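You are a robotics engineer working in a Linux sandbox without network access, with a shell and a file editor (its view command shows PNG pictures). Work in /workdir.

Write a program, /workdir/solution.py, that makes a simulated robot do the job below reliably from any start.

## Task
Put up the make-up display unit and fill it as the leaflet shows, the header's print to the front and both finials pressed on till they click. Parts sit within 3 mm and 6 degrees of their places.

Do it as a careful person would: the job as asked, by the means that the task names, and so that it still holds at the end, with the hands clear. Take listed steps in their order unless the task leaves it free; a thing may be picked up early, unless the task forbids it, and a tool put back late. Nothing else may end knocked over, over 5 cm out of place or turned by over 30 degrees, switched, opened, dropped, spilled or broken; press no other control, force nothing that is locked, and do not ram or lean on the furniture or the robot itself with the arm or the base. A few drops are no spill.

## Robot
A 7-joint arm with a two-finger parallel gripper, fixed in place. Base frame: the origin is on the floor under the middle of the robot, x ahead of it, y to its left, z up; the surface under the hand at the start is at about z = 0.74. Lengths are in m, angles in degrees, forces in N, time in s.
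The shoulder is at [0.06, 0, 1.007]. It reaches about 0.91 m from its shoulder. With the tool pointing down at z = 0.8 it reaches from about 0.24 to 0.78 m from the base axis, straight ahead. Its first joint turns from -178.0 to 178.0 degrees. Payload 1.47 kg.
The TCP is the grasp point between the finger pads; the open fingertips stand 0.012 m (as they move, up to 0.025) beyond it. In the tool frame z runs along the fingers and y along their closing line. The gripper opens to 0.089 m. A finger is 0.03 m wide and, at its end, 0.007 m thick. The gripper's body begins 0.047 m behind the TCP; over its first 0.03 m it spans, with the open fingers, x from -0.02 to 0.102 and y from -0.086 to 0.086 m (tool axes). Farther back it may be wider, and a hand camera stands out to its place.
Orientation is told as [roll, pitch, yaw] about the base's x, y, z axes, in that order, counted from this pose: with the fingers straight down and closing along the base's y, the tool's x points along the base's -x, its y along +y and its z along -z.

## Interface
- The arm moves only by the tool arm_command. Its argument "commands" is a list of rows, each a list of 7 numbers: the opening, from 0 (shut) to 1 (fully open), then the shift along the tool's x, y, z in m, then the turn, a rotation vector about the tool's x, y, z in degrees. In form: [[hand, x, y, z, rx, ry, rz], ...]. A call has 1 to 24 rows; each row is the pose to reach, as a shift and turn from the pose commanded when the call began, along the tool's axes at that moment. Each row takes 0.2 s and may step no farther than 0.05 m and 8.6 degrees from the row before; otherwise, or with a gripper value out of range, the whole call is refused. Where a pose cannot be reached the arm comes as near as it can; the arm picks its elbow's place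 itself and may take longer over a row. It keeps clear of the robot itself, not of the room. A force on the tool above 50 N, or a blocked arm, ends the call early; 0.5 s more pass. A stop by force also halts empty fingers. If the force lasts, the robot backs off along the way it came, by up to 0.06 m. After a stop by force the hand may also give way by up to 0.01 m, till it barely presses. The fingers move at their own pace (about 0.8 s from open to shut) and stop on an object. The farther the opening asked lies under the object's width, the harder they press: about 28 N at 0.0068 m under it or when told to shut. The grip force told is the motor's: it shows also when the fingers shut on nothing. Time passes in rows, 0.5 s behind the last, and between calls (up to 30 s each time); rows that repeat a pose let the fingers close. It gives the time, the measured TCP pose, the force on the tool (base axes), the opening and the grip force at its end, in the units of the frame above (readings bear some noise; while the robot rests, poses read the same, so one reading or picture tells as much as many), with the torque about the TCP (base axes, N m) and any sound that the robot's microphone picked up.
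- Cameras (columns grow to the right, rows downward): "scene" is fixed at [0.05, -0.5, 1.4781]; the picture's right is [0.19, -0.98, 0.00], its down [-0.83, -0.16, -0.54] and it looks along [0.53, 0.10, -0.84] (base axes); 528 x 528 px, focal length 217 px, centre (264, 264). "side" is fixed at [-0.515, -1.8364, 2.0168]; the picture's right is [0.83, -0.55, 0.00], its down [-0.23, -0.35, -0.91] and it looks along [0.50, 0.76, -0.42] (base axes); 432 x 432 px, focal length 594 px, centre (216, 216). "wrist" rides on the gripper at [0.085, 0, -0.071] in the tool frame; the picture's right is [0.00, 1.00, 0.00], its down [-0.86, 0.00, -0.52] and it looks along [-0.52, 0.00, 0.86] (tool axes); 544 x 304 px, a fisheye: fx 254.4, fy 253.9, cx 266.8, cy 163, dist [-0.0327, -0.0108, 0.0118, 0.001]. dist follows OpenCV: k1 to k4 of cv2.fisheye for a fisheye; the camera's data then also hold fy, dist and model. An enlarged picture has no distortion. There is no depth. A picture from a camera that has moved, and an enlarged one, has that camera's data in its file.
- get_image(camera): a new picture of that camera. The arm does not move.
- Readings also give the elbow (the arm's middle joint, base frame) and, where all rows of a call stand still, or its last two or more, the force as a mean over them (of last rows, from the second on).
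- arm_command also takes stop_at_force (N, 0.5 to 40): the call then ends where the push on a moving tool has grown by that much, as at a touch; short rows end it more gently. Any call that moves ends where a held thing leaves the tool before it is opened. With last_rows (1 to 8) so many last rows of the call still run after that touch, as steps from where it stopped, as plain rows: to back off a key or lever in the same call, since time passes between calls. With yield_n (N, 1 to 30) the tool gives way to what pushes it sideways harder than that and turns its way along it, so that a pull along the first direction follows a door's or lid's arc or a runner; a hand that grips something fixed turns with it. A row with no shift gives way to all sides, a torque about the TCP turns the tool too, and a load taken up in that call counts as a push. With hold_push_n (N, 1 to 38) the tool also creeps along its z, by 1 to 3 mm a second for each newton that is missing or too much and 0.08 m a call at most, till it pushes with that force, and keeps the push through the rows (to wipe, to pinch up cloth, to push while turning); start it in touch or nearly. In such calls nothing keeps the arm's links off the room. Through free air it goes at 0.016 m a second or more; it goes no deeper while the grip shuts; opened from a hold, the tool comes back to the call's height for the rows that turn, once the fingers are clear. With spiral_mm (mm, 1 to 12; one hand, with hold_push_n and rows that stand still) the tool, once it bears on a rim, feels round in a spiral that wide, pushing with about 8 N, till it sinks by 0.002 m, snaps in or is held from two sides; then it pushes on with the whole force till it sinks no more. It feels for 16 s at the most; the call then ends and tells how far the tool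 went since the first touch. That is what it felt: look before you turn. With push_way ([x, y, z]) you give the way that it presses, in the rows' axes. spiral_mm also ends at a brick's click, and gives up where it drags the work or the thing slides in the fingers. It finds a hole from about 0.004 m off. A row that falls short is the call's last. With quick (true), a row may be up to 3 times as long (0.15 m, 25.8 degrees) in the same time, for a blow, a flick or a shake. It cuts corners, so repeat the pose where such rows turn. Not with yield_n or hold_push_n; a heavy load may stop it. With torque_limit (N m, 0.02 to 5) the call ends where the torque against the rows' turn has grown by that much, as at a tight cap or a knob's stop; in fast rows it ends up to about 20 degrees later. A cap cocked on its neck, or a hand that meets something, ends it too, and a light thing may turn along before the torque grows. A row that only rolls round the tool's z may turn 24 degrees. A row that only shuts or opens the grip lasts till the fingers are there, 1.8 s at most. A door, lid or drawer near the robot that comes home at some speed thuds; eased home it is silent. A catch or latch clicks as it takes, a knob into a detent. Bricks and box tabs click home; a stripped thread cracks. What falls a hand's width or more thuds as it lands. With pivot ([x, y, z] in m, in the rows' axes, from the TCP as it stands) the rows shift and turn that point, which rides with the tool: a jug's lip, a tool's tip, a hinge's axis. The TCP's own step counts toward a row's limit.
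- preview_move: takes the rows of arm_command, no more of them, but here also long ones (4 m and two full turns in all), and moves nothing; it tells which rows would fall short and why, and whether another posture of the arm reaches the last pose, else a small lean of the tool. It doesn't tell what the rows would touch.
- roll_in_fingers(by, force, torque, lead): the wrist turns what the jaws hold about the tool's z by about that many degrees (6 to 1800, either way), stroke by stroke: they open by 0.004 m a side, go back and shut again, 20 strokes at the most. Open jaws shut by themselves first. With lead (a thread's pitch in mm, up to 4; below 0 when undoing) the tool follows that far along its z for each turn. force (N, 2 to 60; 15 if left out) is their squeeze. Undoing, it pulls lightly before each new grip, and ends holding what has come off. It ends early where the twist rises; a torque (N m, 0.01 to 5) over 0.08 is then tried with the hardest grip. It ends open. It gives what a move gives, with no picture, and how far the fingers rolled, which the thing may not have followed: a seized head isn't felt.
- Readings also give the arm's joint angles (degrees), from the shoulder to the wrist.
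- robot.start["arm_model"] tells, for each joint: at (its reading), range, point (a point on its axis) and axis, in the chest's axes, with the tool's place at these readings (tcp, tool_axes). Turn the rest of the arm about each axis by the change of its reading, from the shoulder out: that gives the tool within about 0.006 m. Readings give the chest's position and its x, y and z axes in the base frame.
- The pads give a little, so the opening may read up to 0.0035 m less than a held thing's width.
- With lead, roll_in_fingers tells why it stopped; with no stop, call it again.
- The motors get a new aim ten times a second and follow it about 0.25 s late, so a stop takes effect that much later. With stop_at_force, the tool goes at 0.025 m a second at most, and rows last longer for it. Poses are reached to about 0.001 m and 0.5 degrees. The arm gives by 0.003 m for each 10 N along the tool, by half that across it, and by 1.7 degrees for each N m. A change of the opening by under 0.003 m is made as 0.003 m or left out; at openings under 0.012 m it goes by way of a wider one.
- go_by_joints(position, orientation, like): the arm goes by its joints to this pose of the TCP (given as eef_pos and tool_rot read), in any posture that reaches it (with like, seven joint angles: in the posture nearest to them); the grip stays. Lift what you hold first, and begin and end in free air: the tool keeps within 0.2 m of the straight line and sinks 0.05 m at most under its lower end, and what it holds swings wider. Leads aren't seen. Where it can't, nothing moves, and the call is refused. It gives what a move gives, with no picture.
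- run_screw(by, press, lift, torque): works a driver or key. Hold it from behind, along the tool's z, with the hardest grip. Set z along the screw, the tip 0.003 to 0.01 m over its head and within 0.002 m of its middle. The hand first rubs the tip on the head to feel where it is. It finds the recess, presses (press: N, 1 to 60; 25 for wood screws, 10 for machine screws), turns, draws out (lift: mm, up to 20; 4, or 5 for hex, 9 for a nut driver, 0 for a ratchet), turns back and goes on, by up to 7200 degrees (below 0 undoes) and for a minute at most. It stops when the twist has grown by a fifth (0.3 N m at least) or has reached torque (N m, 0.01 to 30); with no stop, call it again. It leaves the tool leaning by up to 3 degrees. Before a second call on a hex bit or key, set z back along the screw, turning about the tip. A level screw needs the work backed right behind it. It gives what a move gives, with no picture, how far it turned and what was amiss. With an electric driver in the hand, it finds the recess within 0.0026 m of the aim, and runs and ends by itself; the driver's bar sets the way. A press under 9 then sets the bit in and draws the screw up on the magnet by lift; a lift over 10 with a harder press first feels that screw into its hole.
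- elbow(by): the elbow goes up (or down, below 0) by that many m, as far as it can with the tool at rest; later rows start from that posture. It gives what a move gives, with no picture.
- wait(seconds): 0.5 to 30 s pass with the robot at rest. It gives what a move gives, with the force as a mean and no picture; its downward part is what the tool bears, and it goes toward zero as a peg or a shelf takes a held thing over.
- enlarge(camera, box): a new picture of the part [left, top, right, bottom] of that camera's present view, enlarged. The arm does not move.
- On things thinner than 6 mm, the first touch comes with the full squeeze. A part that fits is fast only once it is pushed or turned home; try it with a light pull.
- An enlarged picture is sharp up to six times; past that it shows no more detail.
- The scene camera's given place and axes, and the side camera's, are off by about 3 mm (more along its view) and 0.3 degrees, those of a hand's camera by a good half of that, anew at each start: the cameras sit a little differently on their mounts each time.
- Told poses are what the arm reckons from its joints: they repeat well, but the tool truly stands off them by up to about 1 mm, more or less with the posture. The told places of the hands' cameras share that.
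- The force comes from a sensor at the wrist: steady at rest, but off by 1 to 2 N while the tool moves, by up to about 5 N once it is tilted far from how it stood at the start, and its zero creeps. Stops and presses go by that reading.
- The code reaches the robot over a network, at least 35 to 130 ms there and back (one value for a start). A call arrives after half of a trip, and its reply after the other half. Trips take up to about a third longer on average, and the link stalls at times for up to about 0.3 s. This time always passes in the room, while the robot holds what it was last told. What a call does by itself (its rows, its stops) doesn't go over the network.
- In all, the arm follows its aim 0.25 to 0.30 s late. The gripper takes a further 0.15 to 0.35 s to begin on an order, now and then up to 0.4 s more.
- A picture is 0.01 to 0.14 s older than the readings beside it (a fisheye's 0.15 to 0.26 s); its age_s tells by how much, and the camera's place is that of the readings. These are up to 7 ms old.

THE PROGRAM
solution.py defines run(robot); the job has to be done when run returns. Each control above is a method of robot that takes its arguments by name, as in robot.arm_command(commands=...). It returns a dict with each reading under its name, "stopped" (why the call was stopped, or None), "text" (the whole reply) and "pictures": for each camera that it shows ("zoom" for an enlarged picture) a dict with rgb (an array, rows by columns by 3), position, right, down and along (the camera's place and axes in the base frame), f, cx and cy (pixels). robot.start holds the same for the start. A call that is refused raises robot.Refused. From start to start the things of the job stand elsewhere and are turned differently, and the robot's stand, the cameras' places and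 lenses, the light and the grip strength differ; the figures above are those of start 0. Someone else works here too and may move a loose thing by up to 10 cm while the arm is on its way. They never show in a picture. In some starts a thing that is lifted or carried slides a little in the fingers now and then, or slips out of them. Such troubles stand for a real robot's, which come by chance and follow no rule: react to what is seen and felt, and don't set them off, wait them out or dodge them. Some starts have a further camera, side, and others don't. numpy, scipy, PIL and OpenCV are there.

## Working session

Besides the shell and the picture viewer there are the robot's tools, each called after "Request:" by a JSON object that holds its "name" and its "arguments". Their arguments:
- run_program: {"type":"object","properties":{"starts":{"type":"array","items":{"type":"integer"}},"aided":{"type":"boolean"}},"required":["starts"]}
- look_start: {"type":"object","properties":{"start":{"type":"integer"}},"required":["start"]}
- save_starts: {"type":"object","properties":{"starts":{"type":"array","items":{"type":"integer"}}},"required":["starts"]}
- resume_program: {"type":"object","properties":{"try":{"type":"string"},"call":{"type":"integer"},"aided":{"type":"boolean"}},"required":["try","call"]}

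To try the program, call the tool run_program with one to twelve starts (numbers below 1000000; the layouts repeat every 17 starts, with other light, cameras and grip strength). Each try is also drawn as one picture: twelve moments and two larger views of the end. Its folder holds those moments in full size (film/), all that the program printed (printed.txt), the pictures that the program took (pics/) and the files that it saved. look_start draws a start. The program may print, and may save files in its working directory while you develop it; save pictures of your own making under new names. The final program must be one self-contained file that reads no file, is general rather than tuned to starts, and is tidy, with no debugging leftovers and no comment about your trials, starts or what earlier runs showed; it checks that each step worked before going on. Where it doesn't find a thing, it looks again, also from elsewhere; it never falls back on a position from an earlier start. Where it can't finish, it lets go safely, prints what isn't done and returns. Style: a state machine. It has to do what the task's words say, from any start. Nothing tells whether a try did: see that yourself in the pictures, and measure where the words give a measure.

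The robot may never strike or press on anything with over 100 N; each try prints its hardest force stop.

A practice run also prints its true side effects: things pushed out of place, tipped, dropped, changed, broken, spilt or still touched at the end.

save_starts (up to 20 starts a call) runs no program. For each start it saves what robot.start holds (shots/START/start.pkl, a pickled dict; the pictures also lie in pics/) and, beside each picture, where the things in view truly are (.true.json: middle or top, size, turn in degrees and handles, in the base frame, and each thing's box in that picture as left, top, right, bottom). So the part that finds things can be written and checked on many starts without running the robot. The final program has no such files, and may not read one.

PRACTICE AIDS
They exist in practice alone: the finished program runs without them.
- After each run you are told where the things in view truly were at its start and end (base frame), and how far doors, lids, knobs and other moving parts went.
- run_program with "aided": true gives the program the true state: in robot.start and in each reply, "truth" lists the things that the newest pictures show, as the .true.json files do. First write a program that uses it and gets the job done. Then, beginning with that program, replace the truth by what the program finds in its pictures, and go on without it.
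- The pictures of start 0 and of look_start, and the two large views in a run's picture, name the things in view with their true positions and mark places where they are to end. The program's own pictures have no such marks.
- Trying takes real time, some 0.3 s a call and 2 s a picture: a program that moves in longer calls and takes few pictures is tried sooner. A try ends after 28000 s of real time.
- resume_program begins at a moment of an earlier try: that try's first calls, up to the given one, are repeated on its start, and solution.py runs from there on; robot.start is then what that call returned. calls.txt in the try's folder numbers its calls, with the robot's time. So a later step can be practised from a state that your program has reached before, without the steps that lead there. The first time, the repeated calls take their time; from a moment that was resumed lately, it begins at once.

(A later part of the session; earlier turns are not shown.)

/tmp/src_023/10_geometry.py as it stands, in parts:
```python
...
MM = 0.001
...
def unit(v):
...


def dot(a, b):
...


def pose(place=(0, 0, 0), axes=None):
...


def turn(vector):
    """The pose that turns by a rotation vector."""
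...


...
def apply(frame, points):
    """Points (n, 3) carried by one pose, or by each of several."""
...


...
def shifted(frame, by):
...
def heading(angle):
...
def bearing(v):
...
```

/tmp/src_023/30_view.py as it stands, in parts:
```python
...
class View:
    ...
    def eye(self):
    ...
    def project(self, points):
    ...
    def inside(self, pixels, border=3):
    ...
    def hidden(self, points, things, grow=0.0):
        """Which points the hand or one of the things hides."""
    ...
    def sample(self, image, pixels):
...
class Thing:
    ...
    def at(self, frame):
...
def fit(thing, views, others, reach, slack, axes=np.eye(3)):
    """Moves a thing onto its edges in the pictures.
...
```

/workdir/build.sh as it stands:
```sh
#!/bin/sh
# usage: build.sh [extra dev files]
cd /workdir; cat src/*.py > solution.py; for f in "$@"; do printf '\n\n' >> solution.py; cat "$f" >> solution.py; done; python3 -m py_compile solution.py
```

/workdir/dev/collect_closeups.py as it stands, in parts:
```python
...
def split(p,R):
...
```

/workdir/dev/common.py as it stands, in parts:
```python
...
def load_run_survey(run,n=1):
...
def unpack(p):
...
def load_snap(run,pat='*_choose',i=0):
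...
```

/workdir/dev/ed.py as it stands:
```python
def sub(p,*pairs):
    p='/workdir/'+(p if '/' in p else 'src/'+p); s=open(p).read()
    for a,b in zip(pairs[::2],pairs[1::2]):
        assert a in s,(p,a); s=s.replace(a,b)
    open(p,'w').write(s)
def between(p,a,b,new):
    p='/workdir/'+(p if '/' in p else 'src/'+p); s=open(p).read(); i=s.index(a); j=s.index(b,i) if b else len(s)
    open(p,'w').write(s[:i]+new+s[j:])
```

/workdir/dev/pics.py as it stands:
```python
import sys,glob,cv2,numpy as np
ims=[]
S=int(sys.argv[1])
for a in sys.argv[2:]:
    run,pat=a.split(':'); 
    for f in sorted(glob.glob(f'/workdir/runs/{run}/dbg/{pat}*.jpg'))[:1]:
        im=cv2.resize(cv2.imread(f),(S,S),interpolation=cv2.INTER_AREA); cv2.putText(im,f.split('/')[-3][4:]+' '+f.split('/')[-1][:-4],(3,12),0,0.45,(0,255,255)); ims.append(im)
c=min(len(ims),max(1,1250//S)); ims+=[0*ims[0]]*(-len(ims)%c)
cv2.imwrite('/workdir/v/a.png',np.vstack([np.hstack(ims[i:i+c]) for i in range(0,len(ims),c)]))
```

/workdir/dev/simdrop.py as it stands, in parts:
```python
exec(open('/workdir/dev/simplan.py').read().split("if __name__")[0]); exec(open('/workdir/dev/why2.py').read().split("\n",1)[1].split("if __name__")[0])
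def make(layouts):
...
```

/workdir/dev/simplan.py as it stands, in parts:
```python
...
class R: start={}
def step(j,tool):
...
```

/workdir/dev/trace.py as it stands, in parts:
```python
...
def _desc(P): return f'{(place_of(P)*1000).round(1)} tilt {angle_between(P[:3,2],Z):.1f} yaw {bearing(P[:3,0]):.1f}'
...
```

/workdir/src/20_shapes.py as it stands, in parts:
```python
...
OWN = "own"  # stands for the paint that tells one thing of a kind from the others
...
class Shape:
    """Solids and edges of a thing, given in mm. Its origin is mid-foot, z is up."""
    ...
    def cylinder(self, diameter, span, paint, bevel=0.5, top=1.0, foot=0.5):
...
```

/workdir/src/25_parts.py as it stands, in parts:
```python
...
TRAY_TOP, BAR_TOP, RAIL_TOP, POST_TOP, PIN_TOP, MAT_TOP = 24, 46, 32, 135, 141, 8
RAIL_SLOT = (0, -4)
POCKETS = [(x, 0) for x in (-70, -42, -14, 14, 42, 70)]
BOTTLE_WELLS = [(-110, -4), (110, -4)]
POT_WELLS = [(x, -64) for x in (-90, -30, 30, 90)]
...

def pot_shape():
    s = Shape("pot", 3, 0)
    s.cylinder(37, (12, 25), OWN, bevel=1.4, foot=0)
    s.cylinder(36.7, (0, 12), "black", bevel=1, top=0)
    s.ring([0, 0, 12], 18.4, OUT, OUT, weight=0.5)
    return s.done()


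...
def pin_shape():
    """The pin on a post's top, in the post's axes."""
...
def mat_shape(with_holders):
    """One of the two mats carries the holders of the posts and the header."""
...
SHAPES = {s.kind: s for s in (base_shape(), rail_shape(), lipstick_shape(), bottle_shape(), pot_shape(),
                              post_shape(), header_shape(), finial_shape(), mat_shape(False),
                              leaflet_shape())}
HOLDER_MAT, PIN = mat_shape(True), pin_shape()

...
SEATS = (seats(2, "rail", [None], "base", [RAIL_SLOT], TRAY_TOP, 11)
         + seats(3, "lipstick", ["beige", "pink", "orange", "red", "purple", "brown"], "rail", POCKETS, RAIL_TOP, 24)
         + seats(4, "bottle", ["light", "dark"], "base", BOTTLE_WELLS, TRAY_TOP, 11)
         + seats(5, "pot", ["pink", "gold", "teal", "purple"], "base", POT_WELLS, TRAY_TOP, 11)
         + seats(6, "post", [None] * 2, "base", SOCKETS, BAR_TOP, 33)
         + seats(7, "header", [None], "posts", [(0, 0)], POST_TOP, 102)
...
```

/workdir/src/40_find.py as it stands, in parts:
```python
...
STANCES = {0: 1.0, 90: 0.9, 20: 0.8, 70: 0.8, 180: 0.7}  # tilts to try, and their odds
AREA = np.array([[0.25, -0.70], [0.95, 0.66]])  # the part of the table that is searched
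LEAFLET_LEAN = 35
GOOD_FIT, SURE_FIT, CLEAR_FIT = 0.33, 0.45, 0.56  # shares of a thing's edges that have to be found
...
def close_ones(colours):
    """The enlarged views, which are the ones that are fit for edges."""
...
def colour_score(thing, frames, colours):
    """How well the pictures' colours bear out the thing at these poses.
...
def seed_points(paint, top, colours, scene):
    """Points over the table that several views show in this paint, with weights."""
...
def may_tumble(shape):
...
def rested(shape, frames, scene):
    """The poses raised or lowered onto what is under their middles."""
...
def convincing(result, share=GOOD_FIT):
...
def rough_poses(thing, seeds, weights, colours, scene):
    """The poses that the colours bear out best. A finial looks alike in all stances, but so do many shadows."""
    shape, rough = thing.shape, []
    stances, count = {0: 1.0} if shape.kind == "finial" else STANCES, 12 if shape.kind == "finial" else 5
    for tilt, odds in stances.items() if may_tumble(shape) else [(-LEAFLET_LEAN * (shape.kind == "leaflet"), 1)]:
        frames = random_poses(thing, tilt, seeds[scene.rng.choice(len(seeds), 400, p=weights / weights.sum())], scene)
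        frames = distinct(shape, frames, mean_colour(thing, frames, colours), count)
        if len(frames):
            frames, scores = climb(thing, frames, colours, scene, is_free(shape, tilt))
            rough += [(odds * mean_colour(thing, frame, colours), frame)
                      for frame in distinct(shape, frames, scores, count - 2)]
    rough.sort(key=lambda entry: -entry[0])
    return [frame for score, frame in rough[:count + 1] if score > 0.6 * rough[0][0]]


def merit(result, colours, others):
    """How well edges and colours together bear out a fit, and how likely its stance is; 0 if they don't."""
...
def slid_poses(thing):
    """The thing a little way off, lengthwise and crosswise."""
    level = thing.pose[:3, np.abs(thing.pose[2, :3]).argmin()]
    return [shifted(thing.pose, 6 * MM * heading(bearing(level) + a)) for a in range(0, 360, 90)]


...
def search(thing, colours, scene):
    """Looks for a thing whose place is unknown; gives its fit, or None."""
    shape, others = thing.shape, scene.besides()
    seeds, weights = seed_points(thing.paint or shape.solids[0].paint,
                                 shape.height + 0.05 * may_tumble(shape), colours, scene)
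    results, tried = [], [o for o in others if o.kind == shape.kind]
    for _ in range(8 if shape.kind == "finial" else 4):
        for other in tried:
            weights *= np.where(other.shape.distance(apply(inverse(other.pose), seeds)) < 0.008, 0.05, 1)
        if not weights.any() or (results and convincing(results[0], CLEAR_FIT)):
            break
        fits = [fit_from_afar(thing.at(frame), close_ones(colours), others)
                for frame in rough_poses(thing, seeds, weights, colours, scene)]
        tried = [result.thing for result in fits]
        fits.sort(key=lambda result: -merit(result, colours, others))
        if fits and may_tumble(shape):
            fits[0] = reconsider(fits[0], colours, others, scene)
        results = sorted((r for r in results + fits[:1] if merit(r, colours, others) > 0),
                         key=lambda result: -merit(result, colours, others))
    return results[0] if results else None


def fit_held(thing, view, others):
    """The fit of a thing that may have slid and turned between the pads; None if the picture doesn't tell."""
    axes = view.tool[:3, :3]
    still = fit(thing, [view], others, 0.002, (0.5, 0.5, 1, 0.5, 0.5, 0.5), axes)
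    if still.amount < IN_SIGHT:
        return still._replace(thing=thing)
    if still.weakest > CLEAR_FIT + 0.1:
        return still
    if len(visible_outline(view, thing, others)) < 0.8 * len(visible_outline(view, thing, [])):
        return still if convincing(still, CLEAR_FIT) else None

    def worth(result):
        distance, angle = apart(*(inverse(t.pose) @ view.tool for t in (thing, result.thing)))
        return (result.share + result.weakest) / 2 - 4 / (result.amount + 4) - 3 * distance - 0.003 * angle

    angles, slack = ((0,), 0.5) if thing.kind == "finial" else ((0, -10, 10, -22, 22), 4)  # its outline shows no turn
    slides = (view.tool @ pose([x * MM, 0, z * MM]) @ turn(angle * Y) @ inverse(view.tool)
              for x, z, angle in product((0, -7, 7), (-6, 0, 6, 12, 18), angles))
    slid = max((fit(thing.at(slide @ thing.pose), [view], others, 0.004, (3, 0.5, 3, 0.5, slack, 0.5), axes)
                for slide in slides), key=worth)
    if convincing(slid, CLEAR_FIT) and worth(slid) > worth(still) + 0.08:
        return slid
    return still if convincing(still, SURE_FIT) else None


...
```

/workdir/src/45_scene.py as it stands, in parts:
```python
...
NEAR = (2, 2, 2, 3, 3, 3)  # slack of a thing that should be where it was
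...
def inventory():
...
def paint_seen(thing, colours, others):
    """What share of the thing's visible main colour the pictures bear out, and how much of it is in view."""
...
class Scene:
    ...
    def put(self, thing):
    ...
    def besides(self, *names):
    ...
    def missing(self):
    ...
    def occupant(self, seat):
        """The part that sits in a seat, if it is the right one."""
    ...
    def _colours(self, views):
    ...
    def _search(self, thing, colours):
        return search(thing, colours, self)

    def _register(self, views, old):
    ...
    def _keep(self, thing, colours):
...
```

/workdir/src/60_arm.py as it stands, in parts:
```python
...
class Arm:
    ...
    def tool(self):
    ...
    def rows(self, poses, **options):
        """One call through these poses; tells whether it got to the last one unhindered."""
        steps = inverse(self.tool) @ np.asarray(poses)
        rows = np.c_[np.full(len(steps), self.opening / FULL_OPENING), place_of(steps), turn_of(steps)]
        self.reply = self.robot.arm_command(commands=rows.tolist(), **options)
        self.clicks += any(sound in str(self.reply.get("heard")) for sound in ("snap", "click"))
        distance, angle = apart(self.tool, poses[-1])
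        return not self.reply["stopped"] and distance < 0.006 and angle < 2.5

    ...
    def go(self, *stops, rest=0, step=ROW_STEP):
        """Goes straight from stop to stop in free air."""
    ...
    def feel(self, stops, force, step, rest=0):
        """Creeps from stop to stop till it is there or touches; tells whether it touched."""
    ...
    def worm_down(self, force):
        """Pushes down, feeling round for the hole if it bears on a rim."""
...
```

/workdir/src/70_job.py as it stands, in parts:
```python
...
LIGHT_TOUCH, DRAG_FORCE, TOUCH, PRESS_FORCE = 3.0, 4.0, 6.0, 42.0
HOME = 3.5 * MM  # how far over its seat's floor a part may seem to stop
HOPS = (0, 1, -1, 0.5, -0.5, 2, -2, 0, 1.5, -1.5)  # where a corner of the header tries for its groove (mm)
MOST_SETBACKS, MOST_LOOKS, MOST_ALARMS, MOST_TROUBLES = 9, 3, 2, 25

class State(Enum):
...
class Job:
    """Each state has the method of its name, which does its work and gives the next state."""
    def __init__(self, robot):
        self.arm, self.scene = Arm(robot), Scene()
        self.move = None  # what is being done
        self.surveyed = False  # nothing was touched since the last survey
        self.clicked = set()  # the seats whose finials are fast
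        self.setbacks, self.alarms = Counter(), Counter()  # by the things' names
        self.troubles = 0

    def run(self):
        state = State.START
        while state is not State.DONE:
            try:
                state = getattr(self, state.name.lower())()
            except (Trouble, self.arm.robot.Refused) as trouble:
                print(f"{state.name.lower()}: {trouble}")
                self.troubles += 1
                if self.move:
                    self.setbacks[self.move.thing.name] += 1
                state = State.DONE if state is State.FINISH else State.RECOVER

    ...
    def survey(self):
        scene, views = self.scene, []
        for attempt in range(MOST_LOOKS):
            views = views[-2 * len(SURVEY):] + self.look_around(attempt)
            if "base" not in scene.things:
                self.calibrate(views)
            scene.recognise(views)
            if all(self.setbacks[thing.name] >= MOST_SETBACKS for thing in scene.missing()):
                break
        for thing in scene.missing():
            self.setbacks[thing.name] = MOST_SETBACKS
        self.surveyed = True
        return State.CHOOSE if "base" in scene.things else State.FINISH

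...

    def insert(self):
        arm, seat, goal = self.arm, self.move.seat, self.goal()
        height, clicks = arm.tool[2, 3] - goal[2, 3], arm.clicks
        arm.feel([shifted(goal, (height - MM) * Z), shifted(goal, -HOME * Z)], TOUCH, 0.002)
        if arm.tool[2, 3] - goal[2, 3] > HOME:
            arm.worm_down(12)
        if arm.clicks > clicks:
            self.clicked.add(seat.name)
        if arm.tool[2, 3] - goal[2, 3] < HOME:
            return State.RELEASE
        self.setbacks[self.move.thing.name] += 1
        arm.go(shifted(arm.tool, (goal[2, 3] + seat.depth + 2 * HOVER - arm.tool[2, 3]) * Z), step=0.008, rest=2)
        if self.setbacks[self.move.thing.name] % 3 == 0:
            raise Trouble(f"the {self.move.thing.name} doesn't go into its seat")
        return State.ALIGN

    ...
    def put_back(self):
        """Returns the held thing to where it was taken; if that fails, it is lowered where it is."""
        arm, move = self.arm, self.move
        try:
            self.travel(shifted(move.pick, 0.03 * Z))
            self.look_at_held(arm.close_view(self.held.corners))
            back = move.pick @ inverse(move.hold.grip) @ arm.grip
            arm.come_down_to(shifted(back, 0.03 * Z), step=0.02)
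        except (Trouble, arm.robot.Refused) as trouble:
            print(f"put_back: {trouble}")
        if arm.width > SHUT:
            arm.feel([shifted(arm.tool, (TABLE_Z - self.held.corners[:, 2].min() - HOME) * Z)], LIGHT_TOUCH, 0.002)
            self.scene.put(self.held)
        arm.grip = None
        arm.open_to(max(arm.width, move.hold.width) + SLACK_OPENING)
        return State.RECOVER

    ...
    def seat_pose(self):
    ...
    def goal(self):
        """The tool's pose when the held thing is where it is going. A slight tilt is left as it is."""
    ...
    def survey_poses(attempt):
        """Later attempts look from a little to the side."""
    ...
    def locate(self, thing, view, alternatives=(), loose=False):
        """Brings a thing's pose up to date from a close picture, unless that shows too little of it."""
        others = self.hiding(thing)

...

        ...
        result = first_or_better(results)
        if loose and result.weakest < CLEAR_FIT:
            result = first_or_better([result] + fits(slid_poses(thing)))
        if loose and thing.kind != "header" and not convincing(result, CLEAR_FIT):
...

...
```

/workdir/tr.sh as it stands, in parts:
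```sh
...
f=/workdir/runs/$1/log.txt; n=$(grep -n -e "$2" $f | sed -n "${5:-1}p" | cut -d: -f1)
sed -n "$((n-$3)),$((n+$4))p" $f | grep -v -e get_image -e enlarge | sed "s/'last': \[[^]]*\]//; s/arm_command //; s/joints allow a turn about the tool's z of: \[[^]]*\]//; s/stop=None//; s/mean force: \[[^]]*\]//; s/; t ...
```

```bash
cd /workdir && sed -n 1,60p dev/common.py | grep -n -A8 -e 'def load_run_survey' -e 'def unpack' | cut -c1-220; cat > /tmp/p.py <<'E'
exec(open('/workdir/dev/common.py').read())
for n in map(int,sys.argv[1].split(',')):
    views,d=load_run_survey('031_start113',n); sc=unpack(d['scene']); sc.things.pop('pink pot',None)
    cols=sc._colours(views)
    for t in sc.besides(): sc._keep(t,cols)
    th=[t for t in inventory() if t.name=='pink pot'][0]; P=np.array([.314,-.294,.752])
    out=[]
    for paint in ('pink','black'):
        s,w=seed_points(paint,0.075,cols,sc); near=np.linalg.norm(s-P,axis=1)<0.025; out.append(f'{paint} {w[near].sum():.1f}/{w.sum():.1f}')
    true=fit(th.at(pose([.3137,-.2939,.765])@turn(180*X)),close_ones(cols),sc.besides(),0.004,NEAR)
    r=search(th,cols,sc)
    print(n,len(views),out,'true',np.round(true[1:],2),np.round(colour_score(true.thing,true.thing.pose,cols),2),round(merit(true,cols,sc.besides()),2),np.round(paint_seen(true.thing,cols,sc.besides()),2),'found',r and ((r.thing.middle*1000).round(),round(r.thing.tilt)))
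E
python3 /tmp/p.py 4,5,6,7,8
```

```text
33:def load_run_survey(run,n=1):
34-    d=pickle.load(open(f'/workdir/runs/{run}/dbg/survey{n}.pk','rb')); return [View(p,0.0888,d['mount']) for p in d['pics']],d
35:def unpack(p):
36-    sc=Scene(); th,sc.table,sc.heap=p
37-    for n,(k,P,paint,h) in th.items(): sc.put(Thing(n,HOLDER_MAT if h else SHAPES[k],P,paint))
38-    return sc
39-def load_snap(run,pat='*_choose',i=0):
40-    d=pickle.load(open(sorted(glob.glob(f'/workdir/runs/{run}/dbg/{pat}.pkl'))[i],'rb')); sc=unpack(d['scene']); sc.grey=d['grey']; return sc,d
41-def load_pics(run,kind='zoom'):
42-    return sorted(glob.glob(f'/workdir/runs/{run}/pics/*_{kind}.json'),key=lambda f:int(os.path.basename(f).split('_')[0]))
43-def load_view(f,opening=0.0888,mount=None):
4 20 ['pink 0.0/2432.9', 'black 0.0/3153.0'] true [  0.26   0.23 118.62] [-1.05  2.02] 0 [0.   0.99] found (array([ 384., -454.,  760.]), 3)
5 20 ['pink 0.0/0.0', 'black 78.0/2645.8'] true [  0.52   0.48 222.38] [0.79 9.61] 1.7 [0.07 2.4 ] found None
6 38 ['pink 0.0/0.0', 'black 96.3/6048.5'] true [  0.5    0.45 362.12] [ 0.49 16.57] 0 [0.06 4.29] found None
7 38 ['pink 0.0/0.2', 'black 81.5/5912.8'] true [  0.49   0.43 362.25] [ 0.67 15.16] 0 [0.06 3.72] found None
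8 20 ['pink 0.0/0.0', 'black 80.7/2477.3'] true [  0.52   0.46 223.88] [0.87 9.66] 1.68 [0.08 2.43] found None
```

```bash
cd /workdir && cat > /tmp/p2.py <<'E'
exec(open('/workdir/dev/common.py').read())
views,d=load_run_survey('031_start113',5); sc=unpack(d['scene']); sc.things.pop('pink pot',None)
cols=sc._colours(views)
th=[t for t in inventory() if t.name=='pink pot'][0]
t=fit(th.at(pose([.3137,-.2939,.765])@turn(180*X)),close_ones(cols),sc.besides(),0.004,NEAR).thing
pts,nr,pa=t.shape.skin
for paint in (OWN,'black'):
  for c in cols:
    if c.view.fisheye is not None: continue
    p,n=apply(t.pose,pts[pa==paint]),nr[pa==paint]@t.pose[:3,:3].T
    ok=(dot(unit(c.view.eye-p),unit(n))>0.25)&c.view.inside(c.view.project(p))&~c.view.hidden(p,[])
    if ok.sum()>1: print(paint,ok.sum(),np.median(c.view.sample(c.hsv.astype(np.float32),c.view.project(p[ok])),0).round(2))
E
python3 /tmp/p2.py
```

```text
own 4 [342.14   0.2    0.5 ]
own 7 [342.57   0.28   0.61]
own 8 [338.14   0.28   0.7 ]
own 8 [338.15   0.25   0.62]
own 6 [339.4    0.22   0.64]
black 44 [263.67   0.04   0.29]
black 47 [238.18   0.06   0.37]
black 47 [246.45   0.05   0.39]
black 20 [226.7    0.07   0.44]
black 34 [204.24   0.08   1.11]
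```

```bash
cd /workdir && python3 - <<'E'
exec(open('dev/ed.py').read())
sub('src/40_find.py','''    seeds, weights = seed_points(thing.paint or shape.solids[0].paint,
                                 shape.height + 0.05 * may_tumble(shape), colours, scene)
''','''    top = shape.height + 0.05 * may_tumble(shape)
    seeds, weights = seed_points(thing.paint or shape.solids[0].paint, top, colours, scene)
    if shape.kind == "pot" and weights.sum() < 20:  # upside down, it shows little of its colour
        seeds, weights = seed_points("black", shape.height, colours, scene)
''')
E
python3 /tmp/p.py 5,6,7,8,9,10
```

```text
5 20 ['pink 0.0/0.0', 'black 78.0/2645.8'] true [  0.52   0.48 222.38] [0.79 9.61] 1.7 [0.07 2.4 ] found None
6 38 ['pink 0.0/0.0', 'black 96.3/6048.5'] true [  0.5    0.45 362.12] [ 0.49 16.57] 0 [0.06 4.29] found None
7 38 ['pink 0.0/0.2', 'black 81.5/5912.8'] true [  0.49   0.43 362.25] [ 0.67 15.16] 0 [0.06 3.72] found None
8 20 ['pink 0.0/0.0', 'black 80.7/2477.3'] true [  0.52   0.46 223.88] [0.87 9.66] 1.68 [0.08 2.43] found (array([ 314., -294.,  752.]), 175)
9 20 ['pink 0.0/0.0', 'black 145.3/2672.5'] true [  0.53   0.48 220.88] [1.17 9.74] 1.84 [0.18 2.53] found (array([ 314., -294.,  751.]), 179)
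10 20 ['pink 0.0/0.0', 'black 151.1/2210.9'] true [  0.5    0.44 225.12] [1.2  9.62] 1.62 [0.24 2.43] found (array([ 314., -294.,  752.]), 175)
```

```bash
cd /workdir && cat > /tmp/p3.py <<'E'
import sys; sys.argv=['x']; __name__='m'
exec(open('/workdir/dev/simplan.py').read())
sc,d=load_snap('031_start113','*_choose',-1)
sc0=sc
for P in ([.3137,-.2939],[.40,-.30],[.5,-.25],[.6,0.25]):
    sc=copy(sc0); sc.things=dict(sc0.things)
    t=sc.things['pink pot']; f=pose([*P,0.8])@turn(180*X); sc.put(t.at(rested(t.shape,f,sc)))
    j=Job(R()); j.scene=sc; j.clicked={s.name for s in SEATS}; tool=Job.survey_poses(0)[2]; out=[]; t0=time.time()
    for _ in range(6):
        r=step(j,tool)
        if not r: break
        out.append(r[1]); tool=shifted(r[0].place,0.04*Z)
    print(P,out,[x.name for x in SEATS if not sc.occupant(x)],round(time.time()-t0))
E
python3 /tmp/p3.py
```

```text
[0.3137, -0.2939] ['pink pot>down m6.1 l150', 'pink pot>up m6.1 l60', 'pink pot m10.6 l0'] [] 7
[0.4, -0.3] ['pink pot>down m6.1 l150', 'pink pot>up m6.1 l60', 'pink pot m10.6 l0'] [] 7
[0.5, -0.25] [] ['pink pot'] 8
[0.6, 0.25] ['pink pot>down m6.2 l150', 'pink pot>up m6.2 l60', 'pink pot m10.6 l0'] [] 6
```

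```bash
cd /workdir && sed -i 's/seeds, weights = seed_points("black", shape.height, colours, scene)/seeds, weights = seed_points("spot", shape.height, colours, scene)/' src/40_find.py && sed -i "s/('pink','black')/('pink','spot')/" /tmp/p.py && python3 /tmp/p.py 5,6,7,8,9,10
```

```text
5 20 ['pink 0.0/0.0', 'spot 233.8/1563.8'] true [  0.52   0.48 222.38] [0.79 9.61] 1.7 [0.07 2.4 ] found (array([ 314., -294.,  752.]), 178)
6 38 ['pink 0.0/0.0', 'spot 219.7/3781.7'] true [  0.5    0.45 362.12] [ 0.49 16.57] 0 [0.06 4.29] found None
7 38 ['pink 0.0/0.2', 'spot 163.2/4474.9'] true [  0.49   0.43 362.25] [ 0.67 15.16] 0 [0.06 3.72] found None
8 20 ['pink 0.0/0.0', 'spot 289.4/1715.6'] true [  0.52   0.46 223.88] [0.87 9.66] 1.68 [0.08 2.43] found None
9 20 ['pink 0.0/0.0', 'spot 261.2/1948.1'] true [  0.53   0.48 220.88] [1.17 9.74] 1.84 [0.18 2.53] found (array([ 314., -294.,  751.]), 178)
10 20 ['pink 0.0/0.0', 'spot 321.0/1382.0'] true [  0.5    0.44 225.12] [1.2  9.62] 1.62 [0.24 2.43] found None
```

```bash
cd /workdir && python3 - <<'E'
exec(open('dev/ed.py').read())
sub('src/40_find.py','''    top = shape.height + 0.05 * may_tumble(shape)
    seeds, weights = seed_points(thing.paint or shape.solids[0].paint, top, colours, scene)
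    if shape.kind == "pot" and weights.sum() < 20:  # upside down, it shows little of its colour
        seeds, weights = seed_points("spot", shape.height, colours, scene)
''','''    seeds, weights = seed_points(thing.paint or shape.solids[0].paint,
                                 shape.height + 0.05 * may_tumble(shape), colours, scene)
''','''def fit_held(thing, view, others):''','''def search_upturned(pot, colours, scene):
    """A pot that lies upside down shows hardly more than a dark spot."""
    result = search(Thing(pot.name, DARK_POT, pot.pose, "spot"), colours, scene)
    if result and result.thing.tilt > 150 and convincing(result, SURE_FIT):
        return result._replace(thing=pot.at(result.thing.pose))
    return None


def fit_held(thing, view, others):''')
sub('src/25_parts.py','''def pot_shape():
    s = Shape("pot", 3, 0)
    s.cylinder(37, (12, 25), OWN, bevel=1.4, foot=0)
    s.cylinder(36.7, (0, 12), "black", bevel=1, top=0)
''','''def pot_shape(lid=OWN, body="black"):
    s = Shape("pot", 3, 0)
    s.cylinder(37, (12, 25), lid, bevel=1.4, foot=0)
    s.cylinder(36.7, (0, 12), body, bevel=1, top=0)
''','HOLDER_MAT, PIN = mat_shape(True), pin_shape()','HOLDER_MAT, PIN, DARK_POT = mat_shape(True), pin_shape(), pot_shape(None, "spot")')
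sub('src/45_scene.py','''        return search(thing, colours, self)
''','''        return search(thing, colours, self) or thing.kind == "pot" and search_upturned(thing, colours, self)
''')
E
sed -i "s/r=search(th,cols,sc)/r=sc._search(th,cols)/" /tmp/p.py && python3 /tmp/p.py 5,6,7,8,9,10 | sed 's/.*found/found/'
```

```text
found None
found None
found None
found None
found None
found (array([ 314., -294.,  752.]), 174)
```

```bash
cd /workdir && cat > /tmp/p4.py <<'E'
exec(open('/workdir/dev/common.py').read())
for n in (5,6,8,9):
    views,d=load_run_survey('031_start113',n); sc=unpack(d['scene']); sc.things.pop('pink pot',None)
    cols=sc._colours(views)
    for t in sc.besides(): sc._keep(t,cols)
    th=Thing('pink pot',DARK_POT,np.eye(4),'spot')
    true=fit(th.at(pose([.3137,-.2939,.765])@turn(180*X)),close_ones(cols),sc.besides(),0.004,NEAR)
    r=search(th,cols,sc)
    print(n,'true',np.round(true[1:],2),np.round(colour_score(true.thing,true.thing.pose,cols),2),round(merit(true,cols,sc.besides()),2),'found',r and ((r.thing.middle*1000).round(),round(r.thing.tilt),np.round(r[1:],2),round(merit(r,cols,sc.besides()),2)))
E
python3 /tmp/p4.py
```

```text
5 true [  0.52   0.48 222.38] [1.86 7.39] 2.19 found None
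6 true [  0.5    0.45 362.12] [ 1.92 12.34] 2.26 found None
8 true [  0.52   0.46 223.88] [2.05 7.45] 2.2 found None
9 true [  0.53   0.48 220.88] [1.87 7.44] 2.23 found None
```

```bash
cd /workdir && python3 - <<'E'
exec(open('dev/ed.py').read())
sub('src/40_find.py','''    """The poses that the colours bear out best. A finial looks alike in all stances, but so do many shadows."""
    shape, rough = thing.shape, []
    stances, count = {0: 1.0} if shape.kind == "finial" else STANCES, 12 if shape.kind == "finial" else 5
''','''    """The poses that the colours bear out best. Dark spots need many, since shadows look like them."""
    shape, rough = thing.shape, []
    stances, count = ({DARK_SPOTS[shape]: 1.0}, 12) if shape in DARK_SPOTS else (STANCES, 5)
''','range(8 if shape.kind == "finial" else 4)','range(8 if shape in DARK_SPOTS else 4)',
'''AREA = np.array(''','''DARK_SPOTS = {SHAPES["finial"]: 0, DARK_POT: 180}  # shapes without a colour, and the one tilt to try
AREA = np.array(''')
E
time python3 /tmp/p4.py
```

```text
5 true [  0.52   0.48 222.38] [1.86 7.39] 2.19 found (array([ 314., -294.,  752.]), 174, array([  0.51,   0.42, 222.88]), np.float64(2.34))
6 true [  0.5    0.45 362.12] [ 1.92 12.34] 2.26 found (array([ 314., -294.,  752.]), 175, array([  0.49,   0.43, 364.25]), np.float64(2.46))
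8 true [  0.52   0.46 223.88] [2.05 7.45] 2.2 found (array([ 314., -294.,  752.]), 177, array([  0.53,   0.47, 225.  ]), np.float64(2.35))
9 true [  0.53   0.48 220.88] [1.87 7.44] 2.23 found (array([ 314., -294.,  751.]), 174, array([  0.51,   0.43, 227.62]), np.float64(2.4))
real	0m49.260s
user	0m53.727s
sys	0m0.524s
```

```bash
cd /workdir && python3 - <<'E'
exec(open('dev/ed.py').read())
sub('src/70_job.py','''        height, clicks = arm.tool[2, 3] - goal[2, 3], arm.clicks
        arm.feel([shifted(goal, (height - MM) * Z), shifted(goal, -HOME * Z)], TOUCH, 0.002)
        if arm.tool[2, 3] - goal[2, 3] > HOME:
            arm.worm_down(12)
''','''        height, clicks = arm.tool[2, 3] - goal[2, 3], arm.clicks
        for count, hop in enumerate(RAIL_HOPS if seat.kind == "rail" else (0,)):
            aim = shifted(goal, hop * MM * self.seat_pose()[:3, 0])
            if count:
                arm.go(shifted(aim, height * Z), step=0.004)
            arm.feel([shifted(aim, (height - MM) * Z), shifted(aim, -HOME * Z)], TOUCH, 0.002)
            if arm.tool[2, 3] - goal[2, 3] < HOME:
                break
        else:
            arm.worm_down(12)
''','''    def insert(self):
''','''    def insert(self):
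        """Lowers the part into its seat. The rail would tip over an end that bears, so it first tries lengthwise."""
''','''MOST_SETBACKS, MOST_LOOKS''','''RAIL_HOPS = (0, 1, -1, 2, -2, 0)  # and the rail for its slot
MOST_SETBACKS, MOST_LOOKS''',
'''            if all(self.setbacks[thing.name] >= MOST_SETBACKS for thing in scene.missing()):
                break
        for thing in scene.missing():
            self.setbacks[thing.name] = MOST_SETBACKS
        self.surveyed = True
''','''            missing = {thing.name for thing in scene.missing()}
            if missing <= self.lost:
                break
        self.lost, self.surveyed = missing, True
''','''        self.clicked = set()''','''        self.lost = set()  # the things that were looked for from all sides in vain
        self.clicked = set()''')
E
./build.sh dev/rec.py dev/trace.py; grep -n 'def survey' -A14 src/70_job.py | head -20; ls runs/031_start114/dbg | grep -e '^02[56]' | tr '\n' ' '; cat dev/mkresume.py
```

```text
72:    def survey(self):
73-        scene, views = self.scene, []
74-        for attempt in range(MOST_LOOKS):
75-            views = views[-2 * len(SURVEY):] + self.look_around(attempt)
76-            if "base" not in scene.things:
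77-                self.calibrate(views)
78-            scene.recognise(views)
79-            missing = {thing.name for thing in scene.missing()}
80-            if missing <= self.lost:
81-                break
82-        self.lost, self.surveyed = missing, True
83-        return State.CHOOSE if "base" in scene.things else State.FINISH
84-
85-    def choose(self):
86-        scene = self.scene
--
424:    def survey_poses(attempt):
425-        """Later attempts look from a little to the side."""
426-        aside = 0.05 * (0, 1, -1)[attempt]
427-        poses = [looking([x - abs(aside) * (x > 0.6), y + aside, SURVEY_HEIGHT], [*target, TABLE_Z + 0.02],
0252_grasp.pkl 0252_rail.jpg 0255_carry.pkl 0259_align.pkl 0260_base.jpg 0263_base.jpg 0263_insert.pkl 0266_align.pkl 0267_base.jpg import sys,base64,glob
run,n=sys.argv[1],int(sys.argv[2]); f=sorted(glob.glob(f'/workdir/runs/{run}/dbg/{n:04d}_{sys.argv[3]}.pkl'))[0]
open('/workdir/dev/_resume.py','w').write(f"""import base64 as _b64
_S=_pickle.loads(_b64.b64decode({base64.b64encode(open(f,'rb').read())!r}))
_init=Job.__init__
def _ji(self,robot):
    _init(self,robot); sc=self.scene; th,sc.table,sc.heap=_S['scene']; sc.grey=_S['grey']; robot.n={n}
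    for n,(k,P,paint,h) in th.items(): sc.put(Thing(n,HOLDER_MAT if h else SHAPES[k],P,paint))
    self.arm.mount,self.arm.grip,self.arm.opening=_S['mount'],_S['grip'],_S['opening']; m=_S['move']
    if 'eef_pos' not in robot.start: self.arm.reply=robot.wait(seconds=0.5)
    if m: self.move=Move(Thing(m['thing'][0],SHAPES[m['thing'][1]],*m['thing'][2:]),Hold(*m['hold']),m['pick'],m['place'],next((s for s in SEATS if s.name==m['seat']),None),0)
    self.arm.wide_view()
Job.__init__=_ji
Job.start=lambda self: State.{sys.argv[3].upper()}
""")
```

```bash
cd /workdir && python3 dev/mkresume.py 031_start114 259 align && cat >> dev/_resume.py <<'E'
_ch=Job.choose
def _c(self):
    if self.scene.occupant(SEATS[0]): print('rail seated',_desc(self.scene.things['rail'].pose)); return State.DONE
    return _ch(self)
Job.choose=_c
E
./build.sh dev/rec.py dev/trace.py dev/_resume.py
```

```text
(no output)
```

Request:
{"name": "resume_program", "arguments": {"try": "031_start114", "call": 259, "aided": true}}

```text
start 114: the program ran to its end; ended at 426 s after 37 calls; force stops 0; side effects: none; picture: runs/032_start114/film.png
truly, at the start (base frame, m): tester unit base middle [0.482, -0.12, 0.763], turned -90.0 degrees; lipstick rail middle [0.359, 0.286, 0.764], turned 125.0 degrees; beige tester lipstick middle [0.391, 0.125, 0.785], turned 139.0 degrees; pink tester lipstick middle [0.549, 0.201, 0.785], turned -117.0 degrees; orange tester lipstick middle [0.551, 0.158, 0.785], turned -82.0 degrees; red tester lipstick middle [0.45, 0.212, 0.785], turned 124.0 degrees; purple tester lipstick middle [0.566, 0.288, 0.785], turned 138.0 degrees; brown tester lipstick middle [0.413, 0.172, 0.785], turned -63.0 degrees; pink shadow pot middle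 [0.38, -0.432, 0.76], turned -25.0 degrees; gold shadow pot middle [0.425, -0.309, 0.76], turned -93.0 degrees; teal shadow pot middle [0.477, -0.448, 0.76], turned -153.0 degrees; purple shadow pot middle [0.44, -0.518, 0.76], turned -106.0 degrees; light foundation bottle middle [0.315, -0.325, 0.754], turned 87.0 degrees; dark foundation bottle middle [0.527, -0.393, 0.792], turned -33.0 degrees; grooved post middle [0.515, -0.315, 0.818], turned -93.0 degrees; grooved post middle [0.505, -0.515, 0.818], turned -93.0 degrees
truly, at the end (base frame, m): tester unit base middle [0.479, -0.12, 0.763], turned -90.0 degrees; lipstick rail middle [0.474, -0.148, 0.775], turned -90.0 degrees; beige tester lipstick middle [0.391, 0.125, 0.785], turned 139.0 degrees; pink tester lipstick middle [0.549, 0.201, 0.785], turned -117.0 degrees; orange tester lipstick middle [0.551, 0.158, 0.785], turned -82.0 degrees; red tester lipstick middle [0.45, 0.212, 0.785], turned 124.0 degrees; purple tester lipstick middle [0.566, 0.288, 0.785], turned 138.0 degrees; brown tester lipstick middle [0.413, 0.172, 0.785], turned -63.0 degrees; pink shadow pot middle [0.38, -0.432, 0.76], turned -25.0 degrees; gold shadow pot middle [0.425, -0.309, 0.76], turned -93.0 degrees; teal shadow pot middle [0.477, -0.448, 0.76], turned -153.0 degrees; purple shadow pot middle [0.44, -0.518, 0.76], turned -106.0 degrees; light foundation bottle middle [0.315, -0.325, 0.754], turned 87.0 degrees; dark foundation bottle middle [0.527, -0.393, 0.792], turned -33.0 degrees; grooved post middle [0.515, -0.315, 0.818], turned -93.0 degrees; grooved post middle [0.505, -0.515, 0.818], turned -93.0 degrees
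rail seated [ 475.4 -117.9  756.6] tilt 0.0 yaw 90.1
```

```bash
cd /workdir && ls runs/032_start114/dbg | grep jpg | tr '\n' ' '; python3 dev/pics.py 410 031_start114:0197_rail 031_start114:0252_rail 031_start114:0260_base 032_start114:$(ls runs/032_start114/dbg | grep rail.jpg | tail -1 | sed 's/.jpg//') 031_start114:0049_rail 030_start108:0058_base; grep -v -e get_image -e enlarge runs/032_start114/log.txt | sed "s/'last': \[[^]]*\]//; s/arm_command //; s/joints allow a turn about the tool's z of: \[[^]]*\]//; s/stop=None//; s/mean force: \[[^]]*\]//; s/; the commanded pose.*//; s/'push_way': \[[^]]*\],//; s/ q\[[^]]*\]//; s/the force on the tool.*//" | tail -12 | cut -c1-170
```

```text
0261_base.jpg 0264_base.jpg 0278_base.jpg 0281_base.jpg 0296_rail.jpg #286 {'stop_at_force': 6.0, 'n': 11, } -> t395.7 p[0.4777, -0.1219, 0.7998] r[-0.1, -2.5, 90.2] F[0.0, -0.4, -0.4] w0.0349 stop=stopped in row 8: 
#287 {'n': 2, } -> t396.7 p[0.476, -0.1188, 0.8066] r[-0.1, -2.5, 90.2] F[0.1, -0.3, -1.4] w0.0349  | 
#288 {'stop_at_force': 6.0, 'n': 11, } -> t398.9 p[0.4777, -0.1193, 0.7989] r[-0.2, -2.1, 90.1] F[0.4, -0.7, -0.8] w0.0349 stop=stopped in row 8: 
#289 {'n': 3, } -> t400.1 p[0.4766, -0.1236, 0.8067] r[-0.4, -2.8, 90.1] F[-0.1, -0.2, -1.1] w0.0349  | 
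#290 {'stop_at_force': 6.0, 'n': 11, } -> t402.0 p[0.4772, -0.1224, 0.8002] r[-0.4, -2.8, 90.1] F[0.2, -0.2, -1.4] w0.0349 stop=stopped in row 6: 
#291 {'n': 2, } -> t403.0 p[0.4773, -0.1215, 0.807] r[0.3, -2.5, 90.1] F[-0.2, -0.7, -1.2] w0.0349  | 
#292 {'stop_at_force': 6.0, 'n': 11, } -> t405.2 p[0.4774, -0.1213, 0.7986] r[-0.2, -2.0, 89.8] F[0.1, -0.6, -0.5] w0.0349 stop=stopped in row 8: 
#293 {'hold_push_n': 12, 'spiral_mm': 3,  'n': 4, } -> t422.4 p[0.4743, -0.1215, 0.7944] r[-1.0, -2.7, 89.4] F[1.1, 2.9, 6.3] w0.0353  |   the tool went since the first t
== release after #293 rail
#294 {'n': 1, } -> t424.5 p[0.4742, -0.1214, 0.7943] r[-1.0, -2.7, 89.4] F[0.2, -0.5, 0.0] w0.0443  |  
#295 {'n': 5, } -> t426.1 p[0.4721, -0.1229, 0.8229] r[-1.0, -2.7, 89.4] F[0.3, -0.3, 0.4] w0.0443  |  
   locate rail [ 475.4 -117.9  756.6] tilt 0.0 yaw 90.1 moved [-0.1  2.2  0.4] share 0.60/0.56/130
```

View /workdir/v/a.png

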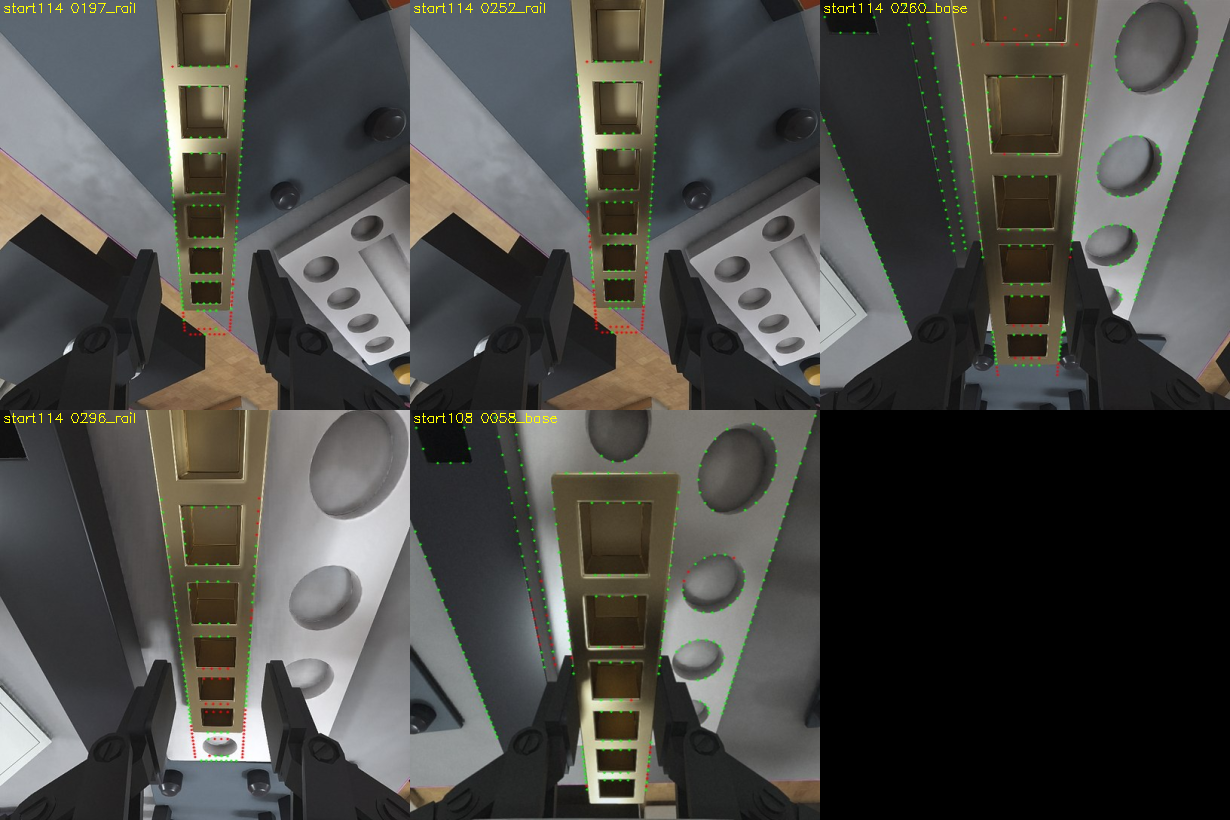

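```bash
cd /workdir && python3 - <<'E'
exec(open('dev/ed.py').read())
sub('src/40_find.py','''    """The thing a little way off, lengthwise and crosswise."""
    level = thing.pose[:3, np.abs(thing.pose[2, :3]).argmin()]
    return [shifted(thing.pose, 6 * MM * heading(bearing(level) + a)) for a in range(0, 360, 90)]
''','''    """The thing a little way off, lengthwise and crosswise; the rail also a pocket further on."""
    level = thing.pose[:3, np.abs(thing.pose[2, :3]).argmin()]
    pockets = (-POCKET_PITCH, POCKET_PITCH) if thing.kind == "rail" else ()
    return ([shifted(thing.pose, 6 * MM * heading(bearing(level) + a)) for a in range(0, 360, 90)]
            + [thing.pose @ pose(pitch * MM * X) for pitch in pockets])
''')
sub('src/25_parts.py','''RAIL_SLOT = (0, -4)
POCKETS = [(x, 0) for x in (-70, -42, -14, 14, 42, 70)]
''','''RAIL_SLOT, POCKET_PITCH = (0, -4), 28
POCKETS = [((i - 2.5) * POCKET_PITCH, 0) for i in range(6)]
''')
sub('src/70_job.py','''        if loose and result.weakest < CLEAR_FIT:
''','''        if loose and (result.weakest < CLEAR_FIT or thing.kind == "rail"):
''')
E
ls runs/031_start114/dbg | grep -e approach | sed -n 1,8p | tr '\n' ' '; sed -n 420,422p runs/031_start114/log.txt | cut -c1-80; sed -n 446,452p runs/031_start114/log.txt | cut -c1-80
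```

```text
0043_approach.pkl 0086_approach.pkl 0127_approach.pkl 0159_approach.pkl 0162_approach.pkl 0194_approach.pkl 0249_approach.pkl 0275_approach.pkl #247 go_by_joints {'position': [0.3949280541990895, 0.0006, 1.0689915254206994],
#248 get_image 
#249 enlarge [116, 4, 416, 304]
== choose after #249 
   plan rail -> rail mark 12.3 lean 0 w 0.035 grip [ 0.  0. 38.] q7 -29/74 cpu 0
== approach after #249 rail
#250 arm_command {'n': 10, 'last': [0.4944, -0.0317, -0.1273, 0.1596, 3.4669, -7
#251 get_image 
#252 enlarge [115, 1, 413, 299]
   locate rail [385.  127.6 822.1] tilt 0.0 yaw -129.8 moved [ 0.6  0.1 -0.3] sh
```

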